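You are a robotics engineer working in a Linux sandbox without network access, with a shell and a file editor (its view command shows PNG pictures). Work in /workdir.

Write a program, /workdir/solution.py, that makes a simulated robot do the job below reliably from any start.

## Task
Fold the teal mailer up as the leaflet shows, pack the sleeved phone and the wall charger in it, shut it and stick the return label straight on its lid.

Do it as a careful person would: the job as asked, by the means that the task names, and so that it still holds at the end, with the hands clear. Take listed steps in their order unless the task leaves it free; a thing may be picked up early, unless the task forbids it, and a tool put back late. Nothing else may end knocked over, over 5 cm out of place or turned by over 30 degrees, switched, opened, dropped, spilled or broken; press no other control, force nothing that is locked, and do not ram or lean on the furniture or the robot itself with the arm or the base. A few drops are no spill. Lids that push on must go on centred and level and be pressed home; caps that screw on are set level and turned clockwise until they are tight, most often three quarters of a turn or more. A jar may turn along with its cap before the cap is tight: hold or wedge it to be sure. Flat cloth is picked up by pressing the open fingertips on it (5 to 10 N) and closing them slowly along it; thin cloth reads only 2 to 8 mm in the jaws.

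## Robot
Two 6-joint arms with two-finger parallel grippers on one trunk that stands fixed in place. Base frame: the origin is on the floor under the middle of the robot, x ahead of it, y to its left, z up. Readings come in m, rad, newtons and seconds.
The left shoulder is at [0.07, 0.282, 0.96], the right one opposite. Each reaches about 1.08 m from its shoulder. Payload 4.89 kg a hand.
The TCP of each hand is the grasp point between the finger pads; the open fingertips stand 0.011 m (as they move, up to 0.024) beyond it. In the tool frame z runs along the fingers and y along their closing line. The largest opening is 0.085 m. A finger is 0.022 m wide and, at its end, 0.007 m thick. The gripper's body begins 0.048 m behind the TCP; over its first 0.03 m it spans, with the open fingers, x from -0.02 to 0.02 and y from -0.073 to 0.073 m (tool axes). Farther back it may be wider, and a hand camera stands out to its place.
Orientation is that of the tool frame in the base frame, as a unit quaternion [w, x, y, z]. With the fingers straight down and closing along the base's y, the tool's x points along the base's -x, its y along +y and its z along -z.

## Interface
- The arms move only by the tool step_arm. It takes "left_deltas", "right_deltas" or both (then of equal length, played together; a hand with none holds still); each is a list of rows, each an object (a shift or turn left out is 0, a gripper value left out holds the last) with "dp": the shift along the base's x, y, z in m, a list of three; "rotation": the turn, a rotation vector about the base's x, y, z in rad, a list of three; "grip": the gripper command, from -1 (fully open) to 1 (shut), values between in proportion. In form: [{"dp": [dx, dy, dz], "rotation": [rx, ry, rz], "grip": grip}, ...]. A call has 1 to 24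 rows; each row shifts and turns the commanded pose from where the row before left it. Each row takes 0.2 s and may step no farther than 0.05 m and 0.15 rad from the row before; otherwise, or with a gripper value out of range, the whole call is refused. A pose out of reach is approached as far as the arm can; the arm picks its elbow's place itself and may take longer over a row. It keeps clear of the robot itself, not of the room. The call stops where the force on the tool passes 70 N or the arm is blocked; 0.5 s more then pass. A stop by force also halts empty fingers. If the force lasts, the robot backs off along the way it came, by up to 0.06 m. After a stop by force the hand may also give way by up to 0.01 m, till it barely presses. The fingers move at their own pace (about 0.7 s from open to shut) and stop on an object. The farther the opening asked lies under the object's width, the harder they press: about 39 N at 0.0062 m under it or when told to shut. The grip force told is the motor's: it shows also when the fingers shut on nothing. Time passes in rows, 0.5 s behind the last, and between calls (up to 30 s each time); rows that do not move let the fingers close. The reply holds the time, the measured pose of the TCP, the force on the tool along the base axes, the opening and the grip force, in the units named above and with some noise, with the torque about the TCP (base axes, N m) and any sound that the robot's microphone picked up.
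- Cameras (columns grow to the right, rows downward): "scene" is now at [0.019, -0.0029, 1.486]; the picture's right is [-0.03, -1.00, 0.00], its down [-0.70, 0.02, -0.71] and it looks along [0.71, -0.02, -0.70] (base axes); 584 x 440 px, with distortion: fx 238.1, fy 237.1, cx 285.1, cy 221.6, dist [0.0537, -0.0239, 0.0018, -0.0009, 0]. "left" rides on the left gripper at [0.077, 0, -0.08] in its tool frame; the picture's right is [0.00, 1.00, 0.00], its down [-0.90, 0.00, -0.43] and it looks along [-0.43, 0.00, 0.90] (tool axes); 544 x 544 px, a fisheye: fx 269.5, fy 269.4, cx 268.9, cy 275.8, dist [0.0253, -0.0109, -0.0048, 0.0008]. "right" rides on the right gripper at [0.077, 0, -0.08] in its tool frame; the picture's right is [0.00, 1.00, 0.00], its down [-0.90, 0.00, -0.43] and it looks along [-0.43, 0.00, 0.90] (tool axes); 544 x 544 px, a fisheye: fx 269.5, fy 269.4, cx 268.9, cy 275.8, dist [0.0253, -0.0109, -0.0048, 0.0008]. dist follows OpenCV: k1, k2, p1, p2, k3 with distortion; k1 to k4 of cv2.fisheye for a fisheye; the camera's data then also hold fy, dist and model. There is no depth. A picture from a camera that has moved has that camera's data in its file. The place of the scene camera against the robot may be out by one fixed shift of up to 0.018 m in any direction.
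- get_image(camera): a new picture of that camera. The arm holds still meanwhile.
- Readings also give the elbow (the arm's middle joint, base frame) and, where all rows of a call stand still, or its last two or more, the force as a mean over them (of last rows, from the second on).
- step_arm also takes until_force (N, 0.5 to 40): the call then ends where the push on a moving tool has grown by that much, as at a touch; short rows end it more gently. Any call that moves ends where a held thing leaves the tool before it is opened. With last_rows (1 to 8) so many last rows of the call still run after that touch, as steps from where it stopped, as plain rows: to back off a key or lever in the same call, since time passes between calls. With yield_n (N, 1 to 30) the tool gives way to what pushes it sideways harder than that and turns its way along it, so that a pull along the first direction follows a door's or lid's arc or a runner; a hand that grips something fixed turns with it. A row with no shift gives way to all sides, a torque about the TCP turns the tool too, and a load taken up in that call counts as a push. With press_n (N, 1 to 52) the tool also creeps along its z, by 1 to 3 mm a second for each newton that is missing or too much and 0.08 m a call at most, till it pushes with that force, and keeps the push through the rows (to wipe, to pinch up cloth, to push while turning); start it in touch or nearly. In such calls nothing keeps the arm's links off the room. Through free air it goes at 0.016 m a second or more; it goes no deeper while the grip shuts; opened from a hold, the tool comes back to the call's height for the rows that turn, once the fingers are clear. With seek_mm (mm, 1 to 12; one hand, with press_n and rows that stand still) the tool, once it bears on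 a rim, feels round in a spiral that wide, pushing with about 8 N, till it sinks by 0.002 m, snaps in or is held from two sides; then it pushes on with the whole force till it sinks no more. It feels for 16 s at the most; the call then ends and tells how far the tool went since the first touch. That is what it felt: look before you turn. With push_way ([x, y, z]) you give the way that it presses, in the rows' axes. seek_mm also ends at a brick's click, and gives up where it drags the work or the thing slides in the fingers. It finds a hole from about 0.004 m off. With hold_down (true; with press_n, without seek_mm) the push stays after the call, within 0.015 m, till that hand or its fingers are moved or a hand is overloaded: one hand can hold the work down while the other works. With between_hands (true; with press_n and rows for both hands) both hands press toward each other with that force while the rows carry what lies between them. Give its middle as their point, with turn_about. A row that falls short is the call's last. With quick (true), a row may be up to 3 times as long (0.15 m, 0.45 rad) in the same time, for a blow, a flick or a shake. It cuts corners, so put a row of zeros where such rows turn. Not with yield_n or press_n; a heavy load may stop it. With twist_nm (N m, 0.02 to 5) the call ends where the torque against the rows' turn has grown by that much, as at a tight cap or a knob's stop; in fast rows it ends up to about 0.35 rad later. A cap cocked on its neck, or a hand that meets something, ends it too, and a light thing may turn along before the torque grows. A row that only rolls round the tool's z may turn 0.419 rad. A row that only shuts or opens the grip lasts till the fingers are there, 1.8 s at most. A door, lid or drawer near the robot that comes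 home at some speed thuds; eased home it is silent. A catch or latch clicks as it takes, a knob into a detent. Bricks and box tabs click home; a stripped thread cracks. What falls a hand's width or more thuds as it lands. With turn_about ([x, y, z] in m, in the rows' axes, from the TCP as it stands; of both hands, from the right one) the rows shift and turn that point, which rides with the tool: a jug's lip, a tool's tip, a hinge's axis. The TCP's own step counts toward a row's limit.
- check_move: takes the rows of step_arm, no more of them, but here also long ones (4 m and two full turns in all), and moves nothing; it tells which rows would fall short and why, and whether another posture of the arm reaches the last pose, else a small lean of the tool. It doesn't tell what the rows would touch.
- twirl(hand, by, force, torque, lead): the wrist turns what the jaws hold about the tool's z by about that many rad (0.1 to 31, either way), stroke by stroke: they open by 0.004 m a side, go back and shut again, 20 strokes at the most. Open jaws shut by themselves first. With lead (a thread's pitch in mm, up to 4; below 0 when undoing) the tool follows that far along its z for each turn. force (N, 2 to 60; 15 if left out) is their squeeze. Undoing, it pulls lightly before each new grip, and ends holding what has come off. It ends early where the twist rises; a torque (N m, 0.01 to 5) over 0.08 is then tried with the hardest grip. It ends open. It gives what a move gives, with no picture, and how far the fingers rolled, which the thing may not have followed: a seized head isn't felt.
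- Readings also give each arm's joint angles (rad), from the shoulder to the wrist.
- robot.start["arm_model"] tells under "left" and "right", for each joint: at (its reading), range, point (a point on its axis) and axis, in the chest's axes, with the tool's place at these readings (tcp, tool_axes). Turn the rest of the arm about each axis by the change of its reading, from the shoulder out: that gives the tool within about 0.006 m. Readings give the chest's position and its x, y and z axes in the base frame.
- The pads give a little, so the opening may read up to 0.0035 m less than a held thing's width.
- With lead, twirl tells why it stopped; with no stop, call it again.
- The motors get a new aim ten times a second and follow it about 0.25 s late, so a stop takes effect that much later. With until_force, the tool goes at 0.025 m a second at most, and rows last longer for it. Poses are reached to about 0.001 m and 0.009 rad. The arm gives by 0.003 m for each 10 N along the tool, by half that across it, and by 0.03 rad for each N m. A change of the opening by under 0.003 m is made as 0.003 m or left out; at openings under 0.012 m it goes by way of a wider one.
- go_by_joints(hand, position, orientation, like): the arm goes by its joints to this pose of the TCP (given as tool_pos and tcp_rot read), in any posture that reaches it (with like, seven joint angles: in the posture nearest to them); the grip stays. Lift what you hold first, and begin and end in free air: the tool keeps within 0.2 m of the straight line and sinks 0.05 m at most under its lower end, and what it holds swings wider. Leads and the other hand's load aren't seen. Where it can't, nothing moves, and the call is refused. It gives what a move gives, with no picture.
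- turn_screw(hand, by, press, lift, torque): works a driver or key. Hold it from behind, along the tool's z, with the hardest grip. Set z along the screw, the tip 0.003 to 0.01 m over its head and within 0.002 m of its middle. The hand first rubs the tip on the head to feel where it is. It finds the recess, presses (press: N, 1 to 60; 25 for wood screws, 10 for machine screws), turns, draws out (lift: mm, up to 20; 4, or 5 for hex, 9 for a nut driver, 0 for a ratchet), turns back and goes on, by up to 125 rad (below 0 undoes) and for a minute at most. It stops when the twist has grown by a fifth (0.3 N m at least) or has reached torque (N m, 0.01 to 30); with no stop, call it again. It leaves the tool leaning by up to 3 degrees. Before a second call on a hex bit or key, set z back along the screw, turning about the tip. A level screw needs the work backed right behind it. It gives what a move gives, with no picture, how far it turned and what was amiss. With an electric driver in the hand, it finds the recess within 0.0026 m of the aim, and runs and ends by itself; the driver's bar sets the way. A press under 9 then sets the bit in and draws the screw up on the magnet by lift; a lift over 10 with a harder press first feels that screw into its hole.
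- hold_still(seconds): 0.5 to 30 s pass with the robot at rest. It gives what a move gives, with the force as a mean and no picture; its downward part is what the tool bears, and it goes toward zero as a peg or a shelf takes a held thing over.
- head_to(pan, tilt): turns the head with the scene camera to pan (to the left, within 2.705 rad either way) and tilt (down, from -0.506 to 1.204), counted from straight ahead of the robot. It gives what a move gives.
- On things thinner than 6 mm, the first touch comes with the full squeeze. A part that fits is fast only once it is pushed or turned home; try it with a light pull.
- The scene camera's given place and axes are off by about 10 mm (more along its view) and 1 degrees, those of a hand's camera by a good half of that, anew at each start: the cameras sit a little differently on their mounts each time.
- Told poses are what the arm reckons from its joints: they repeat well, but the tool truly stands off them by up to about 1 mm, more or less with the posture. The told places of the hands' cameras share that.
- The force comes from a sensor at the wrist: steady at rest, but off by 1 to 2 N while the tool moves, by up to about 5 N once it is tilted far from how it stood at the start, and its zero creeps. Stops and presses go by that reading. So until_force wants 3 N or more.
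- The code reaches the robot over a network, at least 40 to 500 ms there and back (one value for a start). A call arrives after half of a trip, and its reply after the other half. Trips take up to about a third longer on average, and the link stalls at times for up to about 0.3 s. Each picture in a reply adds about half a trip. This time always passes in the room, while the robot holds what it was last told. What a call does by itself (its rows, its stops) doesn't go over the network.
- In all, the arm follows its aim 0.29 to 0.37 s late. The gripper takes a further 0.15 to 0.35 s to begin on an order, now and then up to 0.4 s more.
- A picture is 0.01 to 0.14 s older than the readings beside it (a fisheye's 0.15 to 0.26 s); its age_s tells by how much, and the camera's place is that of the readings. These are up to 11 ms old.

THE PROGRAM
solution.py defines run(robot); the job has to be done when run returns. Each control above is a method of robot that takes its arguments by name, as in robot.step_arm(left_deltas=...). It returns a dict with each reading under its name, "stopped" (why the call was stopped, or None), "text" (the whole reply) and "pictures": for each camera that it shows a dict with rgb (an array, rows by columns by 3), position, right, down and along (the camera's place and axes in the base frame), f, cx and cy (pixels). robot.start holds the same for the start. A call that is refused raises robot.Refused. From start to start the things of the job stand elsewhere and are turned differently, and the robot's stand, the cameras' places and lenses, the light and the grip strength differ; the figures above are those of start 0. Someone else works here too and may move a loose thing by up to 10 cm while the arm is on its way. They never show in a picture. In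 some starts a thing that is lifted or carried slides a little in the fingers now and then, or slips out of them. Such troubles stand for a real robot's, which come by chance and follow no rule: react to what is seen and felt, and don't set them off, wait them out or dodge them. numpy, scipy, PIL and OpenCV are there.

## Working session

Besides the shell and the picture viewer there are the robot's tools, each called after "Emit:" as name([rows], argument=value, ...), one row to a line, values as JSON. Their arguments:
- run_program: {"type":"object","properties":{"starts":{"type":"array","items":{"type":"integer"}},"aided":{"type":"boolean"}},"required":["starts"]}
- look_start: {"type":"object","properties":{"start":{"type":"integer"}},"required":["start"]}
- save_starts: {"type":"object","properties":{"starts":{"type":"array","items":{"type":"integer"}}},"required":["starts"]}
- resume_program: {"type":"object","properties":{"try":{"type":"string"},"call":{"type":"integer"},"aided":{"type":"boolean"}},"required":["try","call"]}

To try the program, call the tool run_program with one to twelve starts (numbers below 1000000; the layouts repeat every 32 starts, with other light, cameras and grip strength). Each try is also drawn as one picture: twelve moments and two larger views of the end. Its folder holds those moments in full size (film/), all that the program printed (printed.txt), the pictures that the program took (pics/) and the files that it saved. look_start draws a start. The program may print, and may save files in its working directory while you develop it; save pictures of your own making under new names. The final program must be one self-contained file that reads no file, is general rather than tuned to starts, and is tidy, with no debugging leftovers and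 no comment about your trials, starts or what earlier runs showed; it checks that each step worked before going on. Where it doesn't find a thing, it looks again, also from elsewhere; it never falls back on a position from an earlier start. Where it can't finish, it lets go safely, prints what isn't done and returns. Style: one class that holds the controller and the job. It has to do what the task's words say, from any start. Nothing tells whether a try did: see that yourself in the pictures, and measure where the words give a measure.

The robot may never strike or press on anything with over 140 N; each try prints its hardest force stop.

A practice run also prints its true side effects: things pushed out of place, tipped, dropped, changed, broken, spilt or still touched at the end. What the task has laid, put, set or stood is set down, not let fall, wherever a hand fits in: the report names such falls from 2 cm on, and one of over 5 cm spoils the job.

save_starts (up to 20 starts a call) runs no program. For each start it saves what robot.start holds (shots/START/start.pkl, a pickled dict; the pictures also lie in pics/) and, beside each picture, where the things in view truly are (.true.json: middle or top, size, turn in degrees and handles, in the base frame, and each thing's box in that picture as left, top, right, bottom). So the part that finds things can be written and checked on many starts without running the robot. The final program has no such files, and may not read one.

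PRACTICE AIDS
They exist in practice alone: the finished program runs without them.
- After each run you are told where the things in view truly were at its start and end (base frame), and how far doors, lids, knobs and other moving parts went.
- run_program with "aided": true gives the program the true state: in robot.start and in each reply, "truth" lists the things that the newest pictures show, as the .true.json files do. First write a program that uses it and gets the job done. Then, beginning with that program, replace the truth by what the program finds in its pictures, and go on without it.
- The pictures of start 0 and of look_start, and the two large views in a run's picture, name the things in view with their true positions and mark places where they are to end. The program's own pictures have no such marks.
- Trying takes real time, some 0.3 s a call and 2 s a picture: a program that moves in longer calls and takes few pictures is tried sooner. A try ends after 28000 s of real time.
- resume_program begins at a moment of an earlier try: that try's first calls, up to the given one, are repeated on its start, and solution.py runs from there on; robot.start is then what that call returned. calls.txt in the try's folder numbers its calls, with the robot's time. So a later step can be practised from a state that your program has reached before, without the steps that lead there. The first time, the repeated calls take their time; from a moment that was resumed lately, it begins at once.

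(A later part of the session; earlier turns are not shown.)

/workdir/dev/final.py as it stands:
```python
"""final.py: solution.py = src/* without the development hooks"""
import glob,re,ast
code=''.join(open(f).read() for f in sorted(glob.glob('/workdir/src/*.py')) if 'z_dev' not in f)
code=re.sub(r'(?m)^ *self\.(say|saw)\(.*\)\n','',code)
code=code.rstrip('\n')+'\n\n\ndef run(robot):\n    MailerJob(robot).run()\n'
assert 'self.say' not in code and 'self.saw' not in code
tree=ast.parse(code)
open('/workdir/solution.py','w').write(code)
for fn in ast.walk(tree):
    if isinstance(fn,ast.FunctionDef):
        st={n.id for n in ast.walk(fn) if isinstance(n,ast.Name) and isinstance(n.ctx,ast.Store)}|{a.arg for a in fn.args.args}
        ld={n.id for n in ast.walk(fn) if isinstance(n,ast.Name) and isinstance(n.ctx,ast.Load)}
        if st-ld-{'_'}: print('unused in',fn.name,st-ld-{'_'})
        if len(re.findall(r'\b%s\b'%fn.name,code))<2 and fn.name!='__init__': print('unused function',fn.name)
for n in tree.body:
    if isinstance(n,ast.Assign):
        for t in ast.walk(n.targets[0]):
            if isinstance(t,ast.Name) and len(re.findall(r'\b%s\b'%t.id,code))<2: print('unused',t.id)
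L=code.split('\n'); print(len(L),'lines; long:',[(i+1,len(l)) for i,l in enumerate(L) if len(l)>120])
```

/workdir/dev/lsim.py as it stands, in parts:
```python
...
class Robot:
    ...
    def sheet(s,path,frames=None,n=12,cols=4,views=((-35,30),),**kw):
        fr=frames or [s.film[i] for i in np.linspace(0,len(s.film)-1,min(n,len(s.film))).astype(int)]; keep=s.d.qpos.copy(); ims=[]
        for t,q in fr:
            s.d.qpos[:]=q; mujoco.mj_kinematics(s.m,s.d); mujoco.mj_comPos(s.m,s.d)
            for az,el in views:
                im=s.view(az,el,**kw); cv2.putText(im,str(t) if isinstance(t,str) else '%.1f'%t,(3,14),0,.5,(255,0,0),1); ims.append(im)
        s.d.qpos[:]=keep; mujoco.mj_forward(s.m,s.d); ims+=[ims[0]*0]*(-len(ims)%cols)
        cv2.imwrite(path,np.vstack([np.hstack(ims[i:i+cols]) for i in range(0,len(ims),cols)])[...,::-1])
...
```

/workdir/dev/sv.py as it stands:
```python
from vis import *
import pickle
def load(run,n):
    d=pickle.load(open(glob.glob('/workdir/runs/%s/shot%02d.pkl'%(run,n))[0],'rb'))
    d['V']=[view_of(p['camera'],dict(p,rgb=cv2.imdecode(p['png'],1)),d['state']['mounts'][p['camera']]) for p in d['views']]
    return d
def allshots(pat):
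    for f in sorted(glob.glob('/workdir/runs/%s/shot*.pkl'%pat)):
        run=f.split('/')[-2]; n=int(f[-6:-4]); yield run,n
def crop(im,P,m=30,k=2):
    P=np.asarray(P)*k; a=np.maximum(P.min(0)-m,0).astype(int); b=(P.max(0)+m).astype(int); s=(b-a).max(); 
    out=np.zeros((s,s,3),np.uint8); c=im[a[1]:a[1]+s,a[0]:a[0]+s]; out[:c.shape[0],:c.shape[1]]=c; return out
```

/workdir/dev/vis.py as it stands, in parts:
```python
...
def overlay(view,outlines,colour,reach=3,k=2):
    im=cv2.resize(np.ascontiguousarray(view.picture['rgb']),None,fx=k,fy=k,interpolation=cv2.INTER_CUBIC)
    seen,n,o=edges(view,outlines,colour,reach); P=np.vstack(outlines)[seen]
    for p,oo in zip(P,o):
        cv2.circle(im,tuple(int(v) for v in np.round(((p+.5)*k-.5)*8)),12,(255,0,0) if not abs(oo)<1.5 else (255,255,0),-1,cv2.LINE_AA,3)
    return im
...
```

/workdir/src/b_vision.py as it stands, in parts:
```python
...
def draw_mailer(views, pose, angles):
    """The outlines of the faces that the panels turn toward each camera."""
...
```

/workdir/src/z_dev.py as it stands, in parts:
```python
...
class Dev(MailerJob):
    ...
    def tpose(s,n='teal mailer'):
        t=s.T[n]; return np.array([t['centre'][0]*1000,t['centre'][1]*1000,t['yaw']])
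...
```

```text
truly, at the end (base frame, m): return label middle [0.651, -0.256, 0.799], turned -95.0 degrees; teal mailer left wall top middle [0.659, -0.152, 0.799], turned to 90.9 degrees (shut 90.0, open 0.0); teal mailer right wall top middle [0.644, -0.322, 0.799], turned to 94.3 degrees (shut 90.0, open 0.0); teal mailer left lid wing middle [0.659, -0.163, 0.776], turned to 98.2 degrees (shut 90.0, open 0.0); teal mailer right lid wing middle [0.646, -0.312, 0.776], turned to 95.2 degrees (shut 90.0, open 0.0); teal mailer left outer wall middle [0.659, -0.149, 0.771], turned to 89.5 degrees (shut 90.0, open 0.0); teal mailer right outer wall middle [0.644, -0.325, 0.771], turned to 89.5 degrees (shut 90.0, open 0.0); teal mailer left inner wall middle [0.658, -0.156, 0.771], turned to 88.4 degrees (shut 90.0, open 0.0); teal mailer right inner wall middle [0.645, -0.318, 0.771], turned to 85.0 degrees (shut 90.0, open 0.0); teal mailer lid middle [0.652, -0.237, 0.797], turned to 91.5 degrees (shut 90.0, open 0.0); teal mailer front wall middle [0.599, -0.232, 0.77], turned to 89.3 degrees (shut 90.0, open 0.0); teal mailer tuck flap middle [0.602, -0.233, 0.769], turned to 88.0 degrees (shut 90.0, open 0.0); teal mailer back wall middle [0.703, -0.241, 0.771], turned to 91.1 degrees (shut 90.0, open 0.0); steel label block middle [0.919, 0.064, 0.766], turned -83.0 degrees
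truly, parts that move: teal mailer tuck flap turns from 90 (shut) to 0 (open) degrees: -0 at the start, -0 to 114.8 on the way, 88 at the end; teal mailer lid turns from 90 (shut) to 0 (open) degrees: -0 at the start, -51.9 to 91.5 on the way, 91.5 at the end; teal mailer right lid wing turns from 90 (shut) to 0 (open) degrees: 0 at the start, 0 to 172 on the way, 95.2 at the end; teal mailer left lid wing turns from 90 (shut) to 0 (open) degrees: 0 at the start, 0 to 172 on the way, 98.2 at the end; teal mailer back wall turns from 90 (shut) to 0 (open) degrees: -0 at the start, -0.4 to 153.1 on the way, 91.1 at the end; teal mailer right back ear turns from 90 (shut) to 0 (open) degrees: 0 at the start, -39.3 to 154.7 on the way, 89.5 at the end; teal mailer left back ear turns from 90 (shut) to 0 (open) degrees: 0 at the start, -39.3 to 153.5 on the way, 89.9 at the end; teal mailer right outer wall turns from 90 (shut) to 0 (open) degrees: -0 at the start, -0 to 92.6 on the way, 89.5 at the end
The mailer is folded, packed, shut and labelled.

start 67: the program ran to its end; ended at 625 s after 314 calls; force stops 0; side effects: none; picture: runs/054_start67/film.png
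truly, at the start (base frame, m): teal mailer middle [0.745, 0.011, 0.741], turned -126.0 degrees; sleeved phone middle [0.686, 0.223, 0.748], turned -85.0 degrees; teal mailer inside top [0.749, 0.009, 0.743], turned -126.0 degrees; wall charger middle [0.978, 0.27, 0.751], turned -154.0 degrees; return label middle [0.968, 0.191, 0.793], turned -110.0 degrees; teal mailer right inner wall middle [0.64, -0.137, 0.741], turned to 0.0 degrees (shut 90.0, open 0.0); teal mailer right wall top middle [0.658, -0.111, 0.741], turned to 0.0 degrees (shut 90.0, open 0.0); teal mailer right outer wall middle [0.677, -0.084, 0.741], turned to -0.0 degrees (shut 90.0, open 0.0); orange silicone pad middle [0.707, 0.473, 0.753], turned -90.0 degrees; teal mailer right front ear middle [0.617, -0.03, 0.741], turned to -0.0 degrees (shut 90.0, open 0.0); teal mailer right back ear middle [0.748, -0.123, 0.741], turned to 0.0 degrees (shut 90.0, open 0.0); pressure plate middle [0.795, 0.473, 0.755], turned -90.0 degrees; brass thumb nut middle [0.717, 0.574, 0.748], turned -90.0 degrees; teal mailer right lid wing middle [0.82, -0.163, 0.741], turned to 0.0 degrees (shut 90.0, open 0.0); grey press parts mat middle [0.811, 0.473, 0.745], turned -90.0 degrees; teal mailer front wall middle [0.679, 0.058, 0.741], turned to 0.0 degrees (shut 90.0, open 0.0)
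truly, at the end (base frame, m): return label middle [0.699, -0.133, 0.799], turned -95.0 degrees; teal mailer left wall top middle [0.709, -0.029, 0.799], turned to 92.6 degrees (shut 90.0, open 0.0); teal mailer right wall top middle [0.696, -0.199, 0.799], turned to 92.5 degrees (shut 90.0, open 0.0); teal mailer left lid wing middle [0.709, -0.04, 0.776], turned to 98.2 degrees (shut 90.0, open 0.0); teal mailer right lid wing middle [0.698, -0.189, 0.776], turned to 95.3 degrees (shut 90.0, open 0.0); teal mailer left outer wall middle [0.709, -0.026, 0.771], turned to 89.5 degrees (shut 90.0, open 0.0); teal mailer right outer wall middle [0.696, -0.202, 0.771], turned to 89.5 degrees (shut 90.0, open 0.0); teal mailer left inner wall middle [0.709, -0.033, 0.771], turned to 86.6 degrees (shut 90.0, open 0.0); teal mailer right inner wall middle [0.696, -0.195, 0.771], turned to 86.7 degrees (shut 90.0, open 0.0); teal mailer lid middle [0.703, -0.114, 0.797], turned to 91.5 degrees (shut 90.0, open 0.0); teal mailer front wall middle [0.65, -0.11, 0.77], turned to 89.3 degrees (shut 90.0, open 0.0); teal mailer tuck flap middle [0.653, -0.11, 0.769], turned to 88.0 degrees (shut 90.0, open 0.0); teal mailer back wall middle [0.754, -0.118, 0.771], turned to 91.1 degrees (shut 90.0, open 0.0); steel label block middle [0.984, 0.186, 0.766], turned -110.0 degrees
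truly, parts that move: teal mailer right inner wall turns from 90 (shut) to 0 (open) degrees: 0 at the start, 0 to 109.2 on the way, 86.7 at the end; teal mailer right wall top turns from 90 (shut) to 0 (open) degrees: 0 at the start, 0 to 94.1 on the way, 92.5 at the end; teal mailer right outer wall turns from 90 (shut) to 0 (open) degrees: -0 at the start, -0 to 93 on the way, 89.5 at the end; teal mailer right front ear turns from 90 (shut) to 0 (open) degrees: -0 at the start, -75.5 to 160.6 on the way, 89.5 at the end; teal mailer right back ear turns from 90 (shut) to 0 (open) degrees: 0 at the start, -37.4 to 153.4 on the way, 89.5 at the end; teal mailer right lid wing turns from 90 (shut) to 0 (open) degrees: 0 at the start, 0 to 172 on the way, 95.3 at the end; teal mailer front wall turns from 90 (shut) to 0 (open) degrees: 0 at the start, -0.6 to 160.3 on the way, 89.3 at the end; teal mailer left front ear turns from 90 (shut) to 0 (open) degrees: -0 at the start, -75.5 to 162.4 on the way, 89.5 at the end
The mailer is folded, packed, shut and labelled.

start 69: the program ran to its end; ended at 596 s after 312 calls; force stops 0; side effects: none; picture: runs/054_start69/film.png
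truly, at the start (base frame, m): teal mailer middle [0.738, -0.127, 0.741], turned -103.0 degrees; sleeved phone middle [0.803, 0.147, 0.748], turned -35.0 degrees; teal mailer inside top [0.742, -0.128, 0.743], turned -103.0 degrees; wall charger middle [0.957, 0.114, 0.751], turned -109.0 degrees; return label middle [0.922, 0.01, 0.793], turned -88.0 degrees; teal mailer right inner wall middle [0.697, -0.304, 0.741], turned to 0.0 degrees (shut 90.0, open 0.0); teal mailer right wall top middle [0.705, -0.273, 0.741], turned to 0.0 degrees (shut 90.0, open 0.0); teal mailer right outer wall middle [0.712, -0.241, 0.741], turned to -0.0 degrees (shut 90.0, open 0.0); teal mailer right front ear middle [0.636, -0.214, 0.741], turned to -0.0 degrees (shut 90.0, open 0.0); teal mailer right back ear middle [0.792, -0.25, 0.741], turned to 0.0 degrees (shut 90.0, open 0.0); teal mailer right lid wing middle [0.874, -0.258, 0.741], turned to 0.0 degrees (shut 90.0, open 0.0); orange silicone pad middle [0.707, 0.323, 0.753], turned -90.0 degrees; teal mailer front wall middle [0.659, -0.109, 0.741], turned to 0.0 degrees (shut 90.0, open 0.0); teal mailer back wall middle [0.817, -0.145, 0.741], turned to -0.0 degrees (shut 90.0, open 0.0); brass thumb nut middle [0.717, 0.424, 0.748], turned -90.0 degrees; teal mailer lid middle [0.895, -0.163, 0.741], turned to -0.0 degrees (shut 90.0, open 0.0)
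truly, at the end (base frame, m): return label middle [0.697, -0.152, 0.799], turned -91.0 degrees; teal mailer right wall top middle [0.696, -0.218, 0.799], turned to 94.3 degrees (shut 90.0, open 0.0); teal mailer left wall top middle [0.701, -0.048, 0.799], turned to 92.7 degrees (shut 90.0, open 0.0); teal mailer right lid wing middle [0.697, -0.208, 0.776], turned to 95.3 degrees (shut 90.0, open 0.0); teal mailer left lid wing middle [0.701, -0.059, 0.776], turned to 98.2 degrees (shut 90.0, open 0.0); teal mailer right outer wall middle [0.696, -0.221, 0.771], turned to 89.5 degrees (shut 90.0, open 0.0); teal mailer left outer wall middle [0.701, -0.044, 0.771], turned to 89.5 degrees (shut 90.0, open 0.0); teal mailer right inner wall middle [0.696, -0.214, 0.771], turned to 85.0 degrees (shut 90.0, open 0.0); teal mailer left inner wall middle [0.701, -0.051, 0.771], turned to 86.6 degrees (shut 90.0, open 0.0); teal mailer lid middle [0.699, -0.133, 0.797], turned to 91.5 degrees (shut 90.0, open 0.0); teal mailer front wall middle [0.645, -0.131, 0.77], turned to 89.3 degrees (shut 90.0, open 0.0); teal mailer tuck flap middle [0.648, -0.131, 0.769], turned to 88.0 degrees (shut 90.0, open 0.0); teal mailer back wall middle [0.75, -0.134, 0.771], turned to 91.1 degrees (shut 90.0, open 0.0); steel label block middle [0.939, 0.01, 0.766], turned -88.0 degrees; orange silicone pad middle [0.707, 0.323, 0.753], turned -90.0 degrees
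truly, parts that move: teal mailer right inner wall turns from 90 (shut) to 0 (open) degrees: 0 at the start, 0 to 109.9 on the way, 85 at the end; teal mailer right wall top turns from 90 (shut) to 0 (open) degrees: 0 at the start, 0 to 94.9 on the way, 94.3 at the end; teal mailer right outer wall turns from 90 (shut) to 0 (open) degrees: -0 at the start, -0 to 93 on the way, 89.5 at the end; teal mailer right front ear turns from 90 (shut) to 0 (open) degrees: -0 at the start, -75.5 to 160.8 on the way, 89.5 at the end; teal mailer right back ear turns from 90 (shut) to 0 (open) degrees: 0 at the start, -42 to 154.8 on the way, 89.5 at the end; teal mailer right lid wing turns from 90 (shut) to 0 (open) degrees: 0 at the start, 0 to 172 on the way, 95.3 at the end; teal mailer front wall turns from 90 (shut) to 0 (open) degrees: 0 at the start, -0.5 to 160.3 on the way, 89.3 at the end; teal mailer back wall turns from 90 (shut) to 0 (open) degrees: -0 at the start, -0.4 to 154.2 on the way, 91.1 at the end
The mailer is folded, packed, shut and labelled.

start 72: the program ran to its end; ended at 678 s after 324 calls; force stops 0; side effects: none; picture: runs/054_start72/film.png
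truly, at the start (base frame, m): teal mailer middle [0.72, -0.27, 0.741], turned -94.0 degrees; sleeved phone middle [0.81, 0.065, 0.748], turned -161.0 degrees; teal mailer inside top [0.724, -0.27, 0.743], turned -94.0 degrees; wall charger middle [0.975, 0.013, 0.751], turned 94.0 degrees; return label middle [0.871, -0.057, 0.793], turned -62.0 degrees; teal mailer right outer wall middle [0.711, -0.387, 0.741], turned to -0.0 degrees (shut 90.0, open 0.0); teal mailer right wall top middle [0.708, -0.419, 0.741], turned to 0.0 degrees (shut 90.0, open 0.0); teal mailer right front ear middle [0.632, -0.371, 0.741], turned to -0.0 degrees (shut 90.0, open 0.0); teal mailer right back ear middle [0.791, -0.383, 0.741], turned to 0.0 degrees (shut 90.0, open 0.0); teal mailer right inner wall middle [0.706, -0.451, 0.741], turned to 0.0 degrees (shut 90.0, open 0.0); teal mailer front wall middle [0.639, -0.264, 0.741], turned to 0.0 degrees (shut 90.0, open 0.0); orange silicone pad middle [0.657, 0.273, 0.753], turned -90.0 degrees; teal mailer back wall middle [0.801, -0.276, 0.741], turned to -0.0 degrees (shut 90.0, open 0.0); teal mailer right lid wing middle [0.874, -0.38, 0.741], turned to 0.0 degrees (shut 90.0, open 0.0); teal mailer lid middle [0.881, -0.282, 0.741], turned to -0.0 degrees (shut 90.0, open 0.0); pressure plate middle [0.745, 0.273, 0.755], turned -90.0 degrees
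truly, at the end (base frame, m): return label middle [0.65, -0.238, 0.799], turned -93.0 degrees; teal mailer left wall top middle [0.655, -0.134, 0.799], turned to 92.6 degrees (shut 90.0, open 0.0); teal mailer right wall top middle [0.647, -0.304, 0.799], turned to 94.0 degrees (shut 90.0, open 0.0); teal mailer left front ear middle [0.625, -0.132, 0.769], turned to 89.5 degrees (shut 90.0, open 0.0); teal mailer right lid wing middle [0.649, -0.294, 0.776], turned to 95.7 degrees (shut 90.0, open 0.0); teal mailer left lid wing middle [0.655, -0.145, 0.776], turned to 98.7 degrees (shut 90.0, open 0.0); teal mailer left outer wall middle [0.655, -0.13, 0.771], turned to 89.5 degrees (shut 90.0, open 0.0); teal mailer right outer wall middle [0.647, -0.307, 0.771], turned to 89.5 degrees (shut 90.0, open 0.0); teal mailer left inner wall middle [0.655, -0.137, 0.771], turned to 86.6 degrees (shut 90.0, open 0.0); teal mailer right inner wall middle [0.648, -0.3, 0.771], turned to 85.3 degrees (shut 90.0, open 0.0); teal mailer lid middle [0.652, -0.219, 0.797], turned to 91.5 degrees (shut 90.0, open 0.0); teal mailer front wall middle [0.598, -0.216, 0.77], turned to 89.3 degrees (shut 90.0, open 0.0); teal mailer tuck flap middle [0.601, -0.216, 0.769], turned to 88.0 degrees (shut 90.0, open 0.0); teal mailer back wall middle [0.703, -0.221, 0.771], turned to 91.1 degrees (shut 90.0, open 0.0); steel label block middle [0.886, -0.049, 0.766], turned -62.0 degrees
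truly, parts that move: teal mailer right outer wall turns from 90 (shut) to 0 (open) degrees: -0 at the start, -0 to 93 on the way, 89.5 at the end; teal mailer right wall top turns from 90 (shut) to 0 (open) degrees: 0 at the start, 0 to 94.9 on the way, 94 at the end; teal mailer right front ear turns from 90 (shut) to 0 (open) degrees: -0 at the start, -74.4 to 161.7 on the way, 89.5 at the end; teal mailer right back ear turns from 90 (shut) to 0 (open) degrees: 0 at the start, -44.5 to 155.3 on the way, 89.5 at the end; teal mailer right inner wall turns from 90 (shut) to 0 (open) degrees: 0 at the start, 0 to 110.4 on the way, 85.3 at the end; teal mailer front wall turns from 90 (shut) to 0 (open) degrees: 0 at the start, -0.7 to 159.9 on the way, 89.3 at the end; teal mailer back wall turns from 90 (shut) to 0 (open) degrees: -0 at the start, -0.4 to 154.9 on the way, 91.1 at the end; teal mailer right lid wing turns from 90 (shut) to 0 (open) degrees: 0 at the start, 0 to 172 on the way, 95.7 at the end
The mailer is folded, packed, shut and labelled.

start 73: the program ran to its end; ended at 575 s after 284 calls; force stops 0; side effects: none; picture: runs/054_start73/film.png
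truly, at the start (base frame, m): teal mailer middle [0.79, -0.284, 0.741], turned -69.0 degrees; sleeved phone middle [0.77, 0.152, 0.748], turned 166.0 degrees; teal mailer inside top [0.793, -0.282, 0.743], turned -69.0 degrees; wall charger middle [0.879, -0.048, 0.751], turned -63.0 degrees; return label middle [0.991, 0.126, 0.793], turned -72.0 degrees; teal mailer left front ear middle [0.676, -0.213, 0.741], turned to -0.0 degrees (shut 90.0, open 0.0); teal mailer front wall middle [0.714, -0.313, 0.741], turned to 0.0 degrees (shut 90.0, open 0.0); teal mailer left outer wall middle [0.747, -0.174, 0.741], turned to -0.0 degrees (shut 90.0, open 0.0); teal mailer left wall top middle [0.735, -0.144, 0.741], turned to 0.0 degrees (shut 90.0, open 0.0); teal mailer right front ear middle [0.755, -0.413, 0.741], turned to -0.0 degrees (shut 90.0, open 0.0); teal mailer left inner wall middle [0.723, -0.115, 0.741], turned to 0.0 degrees (shut 90.0, open 0.0); orange silicone pad middle [0.757, 0.323, 0.753], turned -90.0 degrees; teal mailer right outer wall middle [0.833, -0.393, 0.741], turned to -0.0 degrees (shut 90.0, open 0.0); teal mailer left back ear middle [0.825, -0.154, 0.741], turned to 0.0 degrees (shut 90.0, open 0.0); teal mailer back wall middle [0.866, -0.254, 0.741], turned to -0.0 degrees (shut 90.0, open 0.0); teal mailer right wall top middle [0.845, -0.423, 0.741], turned to 0.0 degrees (shut 90.0, open 0.0)
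truly, at the end (base frame, m): return label middle [0.746, -0.241, 0.799], turned -93.0 degrees; teal mailer left wall top middle [0.752, -0.137, 0.799], turned to 91.4 degrees (shut 90.0, open 0.0); teal mailer right wall top middle [0.744, -0.307, 0.799], turned to 93.3 degrees (shut 90.0, open 0.0); teal mailer left lid wing middle [0.752, -0.148, 0.776], turned to 96.9 degrees (shut 90.0, open 0.0); teal mailer right lid wing middle [0.745, -0.297, 0.776], turned to 94.8 degrees (shut 90.0, open 0.0); teal mailer left outer wall middle [0.752, -0.134, 0.771], turned to 89.5 degrees (shut 90.0, open 0.0); teal mailer right outer wall middle [0.744, -0.31, 0.771], turned to 89.5 degrees (shut 90.0, open 0.0); teal mailer left inner wall middle [0.752, -0.141, 0.771], turned to 87.9 degrees (shut 90.0, open 0.0); teal mailer right inner wall middle [0.744, -0.303, 0.771], turned to 85.9 degrees (shut 90.0, open 0.0); teal mailer lid middle [0.748, -0.222, 0.797], turned to 91.5 degrees (shut 90.0, open 0.0); teal mailer front wall middle [0.695, -0.22, 0.77], turned to 89.3 degrees (shut 90.0, open 0.0); teal mailer tuck flap middle [0.698, -0.22, 0.769], turned to 88.0 degrees (shut 90.0, open 0.0); teal mailer back wall middle [0.8, -0.224, 0.771], turned to 91.1 degrees (shut 90.0, open 0.0)
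truly, parts that move: teal mailer left front ear turns from 90 (shut) to 0 (open) degrees: -0 at the start, -74.6 to 157 on the way, 89.4 at the end; teal mailer front wall turns from 90 (shut) to 0 (open) degrees: 0 at the start, -0.6 to 160 on the way, 89.3 at the end; teal mailer left outer wall turns from 90 (shut) to 0 (open) degrees: -0 at the start, -0.1 to 90.4 on the way, 89.5 at the end; teal mailer left wall top turns from 90 (shut) to 0 (open) degrees: 0 at the start, -0.2 to 99.2 on the way, 91.4 at the end; teal mailer right front ear turns from 90 (shut) to 0 (open) degrees: -0 at the start, -74.6 to 160.5 on the way, 89.5 at the end; teal mailer left inner wall turns from 90 (shut) to 0 (open) degrees: 0 at the start, 0 to 109.7 on the way, 87.9 at the end; teal mailer right outer wall turns from 90 (shut) to 0 (open) degrees: -0 at the start, -0 to 92.2 on the way, 89.5 at the end; teal mailer left back ear turns from 90 (shut) to 0 (open) degrees: 0 at the start, -37.1 to 156.4 on the way, 89.9 at the end
The mailer is folded, packed, shut and labelled.
```

```bash
cd /workdir; python3 dev/final.py; cp solution.py v/final_v10.py; cp -r src v/src_v10
grep -h -A1 "front up" runs/054_*/log.txt | grep saw | cut -c1-100; echo; grep -h -A2 "flap over" runs/054_*/log.txt | grep -v "^--" | cut -c1-150; echo; grep -E "While|check after" runs/054_*/log.txt | cut -c1-220; cd dev; OMP_NUM_THREADS=1 python3 chk.py 'stand|lock|tuck' '054_*'
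```

```text
unused in wood {'g'}
1518 lines; long: []
      saw mailer q0.84 [r] err [-2.9 -1.3] -0.8 back 84(84) front 89(88) shot15
      saw mailer q0.67 [r] err [-0.1 -0.4] 0.6 back 87(87) front 102(89) shot13
      saw mailer q0.85 [r] err [-1.5 -0.1] -0.0 back 84(83) front 89(88) shot13
      saw mailer q0.83 [r] err [-1.6  0.4] -0.2 back 85(84) front 89(88) shot13
      saw mailer q0.87 [r] err [-1.9  1.2] -0.5 back 86(85) front 89(88) shot13
      saw mailer q0.84 [r] err [-1.1 -0.9] -0.2 back 84(83) front 89(88) shot13
      saw mailer q0.86 [r] err [-0.5  0.3] -0.6 back 86(85) front 89(88) shot14
      saw mailer q0.84 [r] err [-0.7  0.7] -0.0 back 86(85) front 90(90) shot13
      saw mailer q0.86 [r] err [-1.5 -0.1] -0.3 back 85(84) front 88(88) shot13
      saw mailer q0.88 [r] err [ 0.5 -0.5] -0.1 back 85(84) front 90(89) shot13

399.1 #183 flap over: Tuck=102 Lid=-52 B=91 lBE=90 F=90 lFE=90 box(1 3 y-0 t0) l(-19 6 6)F(-3 -3 21)w0 r(37 130 122)F(-2 11 13)w8
      saw mailer q0.91 [r] err [-3.2 -0.2] 0.2 lid -24(-25) flap 54(53) shot24
407.9 #188 --- draw the mailer onto the table: Tuck=53 Lid=-25 B=89 lBE=89 lFE=89 box(2 2 y-0 t0) l(-18 5 6)F(-3 -3 22)w0 r(106 -46 265)F(-2 2 -1)w0
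415.9 #168 flap over: B=91 lFE=90 lBE=90 Lid=-62 Tuck=113 box(-1 4 y-1 t0) l(-19 6 6)F(-1 -1 21)w0 r(38 129 120)F(1 8 9)w3
      saw mailer q0.96 [r] err [-0.4  1.3] 0.4 lid -31(-51) flap 61(61) shot22
425.5 #173 --- draw the mailer onto the table: B=89 lFE=89 lBE=89 Lid=-51 Tuck=61 box(0 -1 y-0 t0) l(-18 1 6)F(-1 -1 21)w0 r(106 -50 265)F(1 -2 -2)w0
373.8 #169 flap over: F=90 lFE=90 Lid=-51 B=91 Tuck=101 lBE=90 box(-1 4 y-2 t0) l(-19 6 6)F(-1 -2 25)w0 r(39 130 124)F(-1 10 17)w9
      saw mailer q0.91 [r] err [-1.9  0.9] 0.8 lid -25(-25) flap 55(53) shot22
382.3 #174 --- draw the mailer onto the table: lFE=89 Lid=-25 B=89 Tuck=53 lBE=89 box(2 -1 y-1 t0) l(-17 1 6)F(-1 -2 25)w0 r(108 -48 266)F(-0 2 1)w0
358.0 #167 flap over: F=90 B=91 Lid=-61 lI=87 lFE=90 lBE=90 Tuck=111 box(1 4 y-1 t0) l(-20 8 6)F(-2 -2 26)w0 r(37 128 122)F(-3 9 10)w3
      saw mailer q0.96 [r] err [-2.2  0.7] 0.8 lid -30(-30) flap 60(59) shot22
366.2 #172 --- draw the mailer onto the table: B=89 Lid=-30 lFE=89 lBE=89 Tuck=59 box(2 -1 y-1 t0) l(-18 3 6)F(-2 -2 26)w0 r(106 -50 266)F(-0 -0 1)w0
415.2 #179 flap over: B=91 Lid=-53 lFE=90 lBE=90 Tuck=102 box(1 2 y-1 t0) l(-19 8 6)F(-3 1 26)w0 r(38 130 122)F(2 8 12)w8
      saw mailer q0.92 [r] err [-2.4  1.4] 0.8 lid -27(-26) flap 56(54) shot23
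424.1 #184 --- draw the mailer onto the table: B=89 Lid=-26 lFE=89 lBE=89 Tuck=54 box(2 0 y-1 t0) l(-19 6 6)F(-3 1 25)w0 r(106 -47 265)F(2 -0 -1)w0
368.5 #168 flap over: F=90 lBE=90 B=91 Lid=-54 Tuck=104 box(1 2 y-0 t0) l(-20 7 6)F(-2 -2 25)w0 r(39 129 123)F(-1 7 10)w7
      saw mailer q0.97 [r] err [-1.4  0.4] 0.2 lid -25(-26) flap 58(56) shot22
376.6 #173 --- draw the mailer onto the table: lBE=89 B=89 Lid=-26 Tuck=56 box(1 1 y-0 t0) l(-20 6 6)F(-2 -2 25)w0 r(105 -47 267)F(-0 -0 -0)w0
399.2 #179 flap over: lBE=90 lFE=90 B=91 Lid=-52 Tuck=102 box(-0 3 y-1 t0) l(-20 6 7)F(-4 -2 25)w0 r(39 130 122)F(2 9 15)w9
      saw mailer q0.92 [r] err [-1.1  0.7] 0.2 lid -26(-26) flap 57(54) shot23
408.5 #184 --- draw the mailer onto the table: lBE=89 lFE=89 B=89 Lid=-26 Tuck=54 rFE=89 box(1 -1 y-0 t0) l(-18 1 7)F(-4 -2 26)w0 r(107 -49 264)F(1 1 
426.4 #167 flap over: lFE=90 B=91 lBE=90 Lid=-53 Tuck=103 box(0 1 y0 t0) l(-21 5 6)F(-1 -3 22)w0 r(38 130 123)F(-3 10 13)w7
      saw mailer q0.90 [r] err [-1.4  1.5] -0.1 lid -25(-26) flap 56(55) shot22
436.3 #172 --- draw the mailer onto the table: lFE=89 B=89 lBE=89 Lid=-26 Tuck=55 lW=99 box(1 -0 y0 t0) l(-20 4 6)F(-1 -3 22)w0 r(106 -46 265)F(-0 -1 
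377.2 #177 flap over: B=91 Lid=-52 lFE=90 lBE=90 Tuck=101 box(-1 3 y-1 t0) l(-19 6 6)F(-2 0 20)w0 r(39 130 123)F(-0 7 14)w9
      saw mailer q0.92 [r] err [-1.4  1.1] 0.8 lid -24(-24) flap 52(52) shot24
385.9 #182 --- draw the mailer onto the table: rFE=89 B=89 Lid=-24 lFE=89 lBE=89 Tuck=52 box(1 -1 y-1 t0) l(-17 2 6)F(-4 1 20)w0 r(108 -48 266)F(0 -0 
390.8 #167 flap over: lFE=90 B=91 lBE=90 Lid=-63 Tuck=113 box(-0 3 y-0 t0) l(-19 7 6)F(-1 -1 24)w0 r(37 129 119)F(-4 7 4)w3
      saw mailer q0.94 [r] err [-1.6 -0.1] -0.1 lid -31(-32) flap 62(60) shot22
399.9 #172 --- draw the mailer onto the table: lFE=89 B=89 lBE=89 Lid=-32 Tuck=60 box(2 0 y0 t0) l(-17 3 6)F(-1 -1 23)w0 r(107 -47 265)F(-1 3 -2)w0

runs/054_start72/log.txt:The check after trying to lock the right wall has failed.
stand the walls upright [0, 60] front 88..102 back 84..88
lock the right wall [0, 60] right outer 85..94
lock the left wall [0, 60] left outer 88..93
fold the tuck flap [0, 60] lid -32..-24 flap 52..62
```

```bash
cd /workdir; python3 dev/an.py '054_*' | cut -c1-190 | head -80
```

```text
== 054_start113
  [e back wall up]  mailer q0.08 [lr] err [76. 33.] 33.1  shot4 ['shot4']
  [e back wall up]  mailer q0.10 [lr] err [72.4 30.1] 38.0 []
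  [e back wall up]  mailer q0.11 [lr] err [52.6  1.5] 14.7  shot5 ['shot5']
  [e back wall up]  mailer q0.13 [lr] err [57.4  2.3] 14.3 []
  [e back wall up]  116.8 #69 over: box(0 -3 y0 t0) l(-182 19 3)F(-3 -5 26)w0 r(-19 20 24)F(-1 4 43)w0
  [the right wall]  raised >> stopped in row 13 (right ha  the held thing left the tool; the commanded pose is now the measured 
  [ the left wall]  mailer q0.85 [l] err [-2.   0.9] -0.0 left outer  left outer 50(90) ['shot18']
  [ the left wall]  mailer q0.84 [l] err [-2.1  0.7] -0.1 left outer  left outer 50(90) []
  [ the left wall]  raised >> stopped in row 13 (left han  the held thing left the tool; the commanded pose is now the measured 
  [pack the phone]  phone q0.73 [l] err [-4.8 -1.2] 0.2 shot28 ['shot28']
  [ck the charger]  charger q0.50 [l] err [ -1.8 -14.2] -84.2 shot36 ['shot36']
  [bel on the lid]  label q0.43 [l] err [117.2  29.1] 84.9 shot41 ['shot41']
== 054_start66
  [e back wall up]  101.8 #53 over: box(-1 -1 y-1 t0) l(-182 20 3)F(-3 -4 25)w0 r(-20 17 24)F(-1 -4 42)w0
  [ front wall up]  mailer q0.19 [l] err [28.9 19.8] 6.4 front 85(89 []
  [ front wall up]  mailer q0.23 [l] err [26.5 14.6] 7.5 front 86(89 []
  [ walls upright]  mailer q0.08 [r] err [-38.9  28.5] -26.9 back 99 []
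  [ walls upright]  mailer q0.05 [r] err [-39.   28.7] -27.1 back 99 []
  [ the left wall]  mailer q0.83 [l] err [ 1.2 -0.2] 0.7 left outer   left outer 51(90) ['shot16']
  [ the left wall]  mailer q0.82 [l] err [ 1.3 -0.2] 0.7 left outer   left outer 51(90) []
  [ the left wall]  raised >> stopped in row 9 (left hand  the held thing left the tool; the commanded pose is now the measured 
  [ the left wall]  raised >> stopped in row 5 (left hand  the held thing left the tool; the commanded pose is now the measured 
  [ the tuck flap]  mailer q0.96 [r] err [-0.4  1.3] 0.4 lid -31(-51  lid -31(-51) ['shot22']
  [pack the phone]  456.1 #189 grip phone margin -7 lean 14 gap 73:  box(-2 1 y-1 t0) l(-282 100 292)F(0 -1 0)w0 r(107 -43 266)F(1 -1 -2)w0
  [pack the phone]  514.6 #220 off centre 3.4:  box(-1 -0 y-0 t0) l(-18 4 225)F(0 0 -0)w0 r(106 -45 266)F(1 -2 -2)w0
  [ck the charger]  554.2 #242 grip charger margin -4 lean 24 gap 60:  box(-1 -0 y-0 t0) l(-280 97 291)F(0 -0 -1)w0 r(107 -45 265)F(1 -1 -2)w0
  [ck the charger]  charger q0.58 [l] err [-0.  -1.1] 1.2 shot39 ['shot39']
  [bel on the lid]  label q0.56 [l] err [-76.  103.8] -76.3 shot44 ['shot44']
== 054_start67
  [nd the charger]  phone q0.77 [ll] err [10.1 -0.3] 0.1 shot2 ['shot2']
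  [e back wall up]   96.3 #54 over: box(-1 -3 y-0 t0) l(-182 20 3)F(-0 -4 28)w0 r(-20 19 25)F(-0 2 42)w0
  [the right wall]  raised >> stopped in row 13 (right ha  the held thing left the tool; the commanded pose is now the measured 
  [ the left wall]  mailer q0.88 [l] err [-0.  0.] -0.2 left outer 5  left outer 50(90) ['shot16']
  [ the left wall]  raised >> stopped in row 9 (left hand  the held thing left the tool; the commanded pose is now the measured 
  [ the left wall]  raised >> stopped in row 5 (left hand  the held thing left the tool; the commanded pose is now the measured 
  [pack the phone]  phone q0.77 [l] err [-4.3 -0.5] -0.1 shot26 ['shot26']
  [pack the phone]  437.0 #208 off centre 3.9:  box(0 -0 y0 t0) l(-17 -0 225)F(-1 1 -0)w0 r(107 -47 264)F(0 1 2)w0
  [ck the charger]  471.2 #230 grip charger margin -3 lean 12 gap 60: box(0 -1 y0 t0) l(-410 84 290)F(0 0 0)w0 r(105 -48 265)F(-0 2 1)w0
== 054_start69
  [e back wall up]   87.2 #54 over: box(0 -2 y-1 t0) l(-181 20 4)F(-2 -6 27)w0 r(-21 18 25)F(-0 -3 44)w0
  [the right wall]  raised >> stopped in row 13 (right ha  the held thing left the tool; the commanded pose is now the measured 
  [ the left wall]  mailer q0.88 [l] err [-1.8 -0.9] -0.2 left outer  left outer 51(90) ['shot16']
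  [pack the phone]  phone q0.79 [l] err [-6.1  0.4] 0.5 shot26 ['shot26']
  [pack the phone]  416.7 #206 off centre 4.6:  box(2 -0 y-0 t0) l(-16 2 224)F(0 -1 -0)w0 r(107 -46 266)F(-0 -1 1)w0
  [ck the charger]  448.1 #228 grip charger margin -28 lean 0 gap 60:  box(0 -1 y-0 t0) l(-274 107 290)F(-0 -1 -1)w0 r(106 -46 266)F(-0 -0 1)w0
  [ck the charger]  charger q0.53 [l] err [ 3.4 12.3] -86.8 shot38 ['shot38']
== 054_start72
  [e back wall up]   95.3 #54 over: box(0 -3 y-1 t0) l(-183 19 3)F(-2 -4 26)w0 r(-20 18 25)F(0 -0 44)w0
  [the right wall]  raised >> stopped in row 13 (right ha  the held thing left the tool; the commanded pose is now the measured 
  RETRY lock the right wall
  [the right wall]  raised >> stopped in row 13 (right ha  the held thing left the tool; the commanded pose is now the measured 
  [ the left wall]  mailer q0.84 [l] err [-1.6  0.8] -0.4 left outer  left outer 51(90) ['shot17']
  [ the left wall]  mailer q0.82 [l] err [-1.6  0.8] -0.4 left outer  left outer 51(90) []
  [ the tuck flap]  forked >> stopped in row 9 (right han  the held thing left the tool; the commanded pose is now the measured 
  [pack the phone]  480.1 #218 off centre 4.4:  box(1 -1 y-0 t0) l(-17 2 226)F(0 -1 1)w0 r(107 -44 266)F(3 -0 -1)w0
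  [ck the charger]  515.0 #240 grip charger margin -28 lean 32 gap 60:  box(1 -0 y-0 t0) l(-312 103 291)F(1 -2 1)w0 r(106 -45 266)F(3 0 -1)w0
== 054_start73
  [e back wall up]   93.0 #54 over: box(-1 -4 y-0 t0) l(-181 20 3)F(-3 -5 27)w0 r(-20 19 26)F(-0 -1 43)w0
  [the right wall]  raised >> stopped in row 13 (right ha  the held thing left the tool; the commanded pose is now the measured 
  [the right wall]  half >> stopped in row 3 (right han  the held thing left the tool; the commanded pose is now the measured 
  [ the left wall]  mailer q0.82 [l] err [-0.9  1.3] -0.3 left outer  left outer 50(90) ['shot16']
  [ the left wall]  mailer q0.79 [l] err [-0.8  1.4] -0.4 left outer  left outer 49(90) []
  [bel on the lid]  label q0.50 [l] err [1.9 1.1] -0.5 shot39 ['shot39']
== 054_start75
  [e back wall up]  mailer q0.11 [lr] err [-51.2  10.8] -29.3  shot4 ['shot4']
  [e back wall up]  mailer q0.13 [lr] err [-52.9   9.5] -30.6 []
  [e back wall up]  mailer q0.15 [lr] err [-36.9   6.7] -9.6  shot5 ['shot5']
  [e back wall up]  109.2 #62 over: box(-0 -2 y-1 t0) l(-182 20 4)F(-3 -4 26)w0 r(-20 19 24)F(-1 1 42)w0
  [the right wall]  raised >> stopped in row 9 (right han  the held thing left the tool; the commanded pose is now the measured 
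  [the right wall]  raised >> stopped in row 5 (right han  the held thing left the tool; the commanded pose is now the measured 
  [ the left wall]  mailer q0.89 [l] err [0.6 0. ] 0.2 left outer 51  left outer 51(90) ['shot17']
  [ the left wall]  raised >> stopped in row 8 (left hand  the held thing left the tool; the commanded pose is now the measured 
  [ the left wall]  raised >> stopped in row 6 (left hand  the held thing left the tool; the commanded pose is now the measured 
  [ the tuck flap]  forked >> stopped in row 9 (right han  the held thing left the tool; the commanded pose is now the measured 
  [ck the charger]  476.1 #224 grip charger margin -29 lean 32 gap 60: box(-0 0 y-0 t0) l(-289 95 291)F(-0 -0 -0)w0 r(105 -43 267)F(1 0 -1)w0
  [bel on the lid]  label q0.60 [l] err [1.8 1.5] 0.1 shot41 ['shot41']
== 054_start84
  [e back wall up]  106.2 #53 over: box(0 -4 y-1 t0) l(-182 19 3)F(-1 -5 24)w0 r(-20 20 25)F(-0 2 42)w0
  [the right wall]  raised >> stopped in row 13 (right ha  the held thing left the tool; the commanded pose is now the measured 
```

```bash
cd /workdir; sed -n '/--- stand the walls/,/--- raise the left/p' runs/054_start72/log.txt | cut -c1-190; echo; sed -n '/--- fold the front wall/,/--- fold the left ears/p' runs/054_start66/log.txt | cut -c1-150;  sed -n '/--- stand the walls/,/--- lock the right/p' runs/054_start66/log.txt | cut -c1-150; echo; sed -n '/--- stand the walls/,/raised/p' runs/054_start75/log.txt | cut -c1-150
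cd dev; cat > p2.py <<'E'
from sv import *
ims=[]
for run,n in (('054_start66',15),('054_start75',13),('054_start72',13)):
    d=load(run,n); v=d['V'][0]
    ims.append(overlay(v,draw_mailer([v],tpose(d),{**d['state']['angles'],'front':89,'back':85})[0][1],teal,k=1))
sheet(ims)
E
python3 p2.py
```

```text
219.9 #99 --- stand the walls upright: rO=51 rT=36 rFE=91 rBE=86 rI=21 box(2 -0 y0 t0) l(-21 4 6)F(-1 -4 23)w0 r(107 -46 267)F(3 -0 -1)w0
224.8 #100 back up: B=90 rW=3 Lid=2 box(2 -0 y0 t0) l(-21 4 6)F(-2 -3 26)w0 r(107 61 128)F(2 3 -2)w0
229.3 #101 front up: rO=50 F=92 B=85 box(2 -0 y0 t0) l(-21 5 6)F(-1 -3 25)w0 r(31 -62 53)F(2 -2 -0)w0
      saw mailer q0.87 [r] err [-1.9  1.2] -0.5 back 86(85) front 89(88) shot13
235.4 #105 --- lock the right wall: F=88 box(2 -1 y0 t0) l(-21 4 6)F(-1 -2 24)w0 r(96 11 279)F(2 -0 -1)w0
240.9 #106 raised: rO=90 rBE=90 rW=6 box(2 -1 y0 t0) l(-21 4 6)F(-1 -2 25)w0 r(76 -3 66)F(7 1 -4)w56
   >> stopped in row 13 (right hand): the held thing left the tool; the commanded pose is now the measured one
245.9 #108 half: rT=94 rI=58 box(1 -1 y0 t0) l(-22 4 6)F(-10 -5 27)w0 r(74 -3 17)F(4 -3 3)w32
248.3 #109 shut: rT=69 rFE=90 rI=109 box(2 0 y0 t0) l(-21 5 6)F(-7 -4 27)w0 r(87 -3 20)F(-1 -0 -4)w10
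250.0 #110 clicked:  box(2 0 y0 t0) l(-21 5 6)F(-7 -4 27)w0 r(86 -2 11)F(5 -0 8)w10
255.9 #112 pressed: rT=70 box(2 0 y0 t0) l(-20 5 6)F(-6 -2 25)w0 r(81 -2 63)F(-3 -5 29)w0
      saw mailer q0.93 [r] err [-1.4  1.8] 0.1 right outer 90(90) shot14
The check after trying to lock the right wall has failed.
261.5 #116 --- lock the right wall: rT=69 Lid=1 box(2 -1 y0 t0) l(-21 4 6)F(-6 -4 27)w0 r(104 -46 267)F(3 -0 -1)w0
266.8 #117 raised: rI=110 box(3 -1 y0 t0) l(-21 4 6)F(-6 -4 27)w0 r(76 -3 66)F(9 0 -5)w57
   >> stopped in row 13 (right hand): the held thing left the tool; the commanded pose is now the measured one
272.0 #119 half: rFE=91 rI=84 box(2 -1 y0 t0) l(-20 4 6)F(-4 -5 26)w0 r(75 -3 18)F(4 -1 3)w33
274.4 #120 shut: rT=70 rFE=90 rI=110 box(2 -1 y0 t0) l(-20 4 6)F(-5 -6 26)w0 r(87 -3 20)F(1 -0 -7)w10
   >> heard: click, click
276.1 #121 clicked: rT=80 rI=100 B=87 box(2 -1 y0 t0) l(-20 4 6)F(-4 -4 25)w0 r(87 -2 11)F(4 -1 7)w9
282.9 #123 pressed: rT=95 rFE=89 rBE=89 rI=86 B=88 box(2 -1 y0 t0) l(-20 4 6)F(-3 -3 25)w0 r(81 -2 61)F(-5 -4 24)w0
      saw mailer q0.92 [r] err [-2.   1.8] 0.1 right outer 89(90) shot15
288.2 #127 --- raise the left wall: rT=94 rI=85 box(2 -1 y0 t0) l(-20 4 6)F(-3 -3 26)w0 r(104 -46 267)F(3 -1 -1)w0

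116.6 #58 --- fold the front wall up: rBE=-31 B=86 lBE=-31 box(-1 -1 y-1 t0) l(-182 20 3)F(-4 -5 26)w0 r(105 -46 268)F(2 -2 -2)w0
      saw mailer q0.69 [lr] err [ 1.6 -1.1] -0.1  shot7
      saw mailer q0.69 [lr] err [ 1.6 -1.3] -0.1 
      saw mailer q0.69 [lr] err [ 1.6 -1.1] -0.1 
      saw mailer q0.69 [lr] err [ 1.6 -1.3] -0.1 
131.7 #64 held: B=85 box(-2 1 y0 t0) l(-35 -127 -26)F(1 -0 -0)w0 r(22 23 5)F(-1 -7 27)w0
139.5 #66 over: rFE=-75 B=84 F=160 lFE=-75 box(-1 2 y-1 t0) l(-20 -11 19)F(-2 1 22)w0 r(22 24 5)F(1 -3 25)w0
      saw mailer q0.77 [l] err [2.1 0.1] 0.9 front 90(89) shot8
      saw mailer q0.77 [l] err [2.3 0.1] 0.9 front 90(89)
      saw mailer q0.19 [l] err [28.9 19.8] 6.4 front 85(89)
      saw mailer q0.23 [l] err [26.5 14.6] 7.5 front 86(89)
146.9 #70 --- fold the left ears in: rFE=-38 F=89 lFE=-38 box(-1 1 y-1 t0) l(-106 -46 266)F(1 -1 1)w0 r(22 23 5)F(1 -3 26)w0
232.9 #98 --- stand the walls upright: rI=22 rT=37 rO=50 rBE=86 rFE=92 box(-0 1 y-1 t0) l(-19 6 6)F(-2 -2 23)w0 r(106 -46 267)F(2 -1 -2)w0
238.4 #99 back up: rW=3 B=90 Lid=3 box(-0 1 y-1 t0) l(-19 6 6)F(-2 -2 23)w0 r(106 60 127)F(1 1 -2)w0
243.0 #100 front up: B=87 F=91 Lid=1 box(-0 1 y-1 t0) l(-19 6 6)F(-2 -2 23)w0 r(30 -62 53)F(0 -2 -2)w0
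      saw mailer q0.67 [r] err [-0.1 -0.4] 0.6 back 87(87) front 102(89) shot13
      saw mailer q0.68 [r] err [-0.1 -0.3] 0.6 back 87(87) front 102(89)
      saw mailer q0.08 [r] err [-38.9  28.5] -26.9 back 99(87) front 88(89)
      saw mailer q0.05 [r] err [-39.   28.7] -27.1 back 99(87) front 89(89)
250.6 #104 --- lock the right wall: F=89 box(0 1 y-1 t0) l(-19 5 6)F(-2 -2 23)w0 r(97 10 279)F(0 -1 -3)w0

230.8 #107 --- stand the walls upright: rBE=88 rO=50 rFE=91 rT=36 rI=21 box(1 -0 y0 t0) l(-18 5 7)F(-2 -2 23)w0 r(105 -47 266)F(1 -0 -1)w0
235.8 #108 back up: B=90 Lid=2 rW=3 box(1 -0 y0 t0) l(-18 5 7)F(-3 -3 24)w0 r(105 60 126)F(-1 3 -3)w0
240.1 #109 front up: B=85 Lid=1 F=91 box(1 -0 y0 t0) l(-18 5 7)F(-2 -2 24)w0 r(29 -63 52)F(1 -1 -0)w0
      saw mailer q0.86 [r] err [-0.5  0.3] -0.6 back 86(85) front 89(88) shot14
245.9 #113 --- lock the right wall: F=88 box(1 -0 y0 t0) l(-19 5 7)F(-2 -2 23)w0 r(95 10 279)F(-0 0 -2)w0
250.7 #114 raised: rW=6 rBE=90 rO=90 rT=37 box(1 -0 y0 t0) l(-18 5 7)F(-2 -3 24)w0 r(75 -5 66)F(5 1 -4)w57
```

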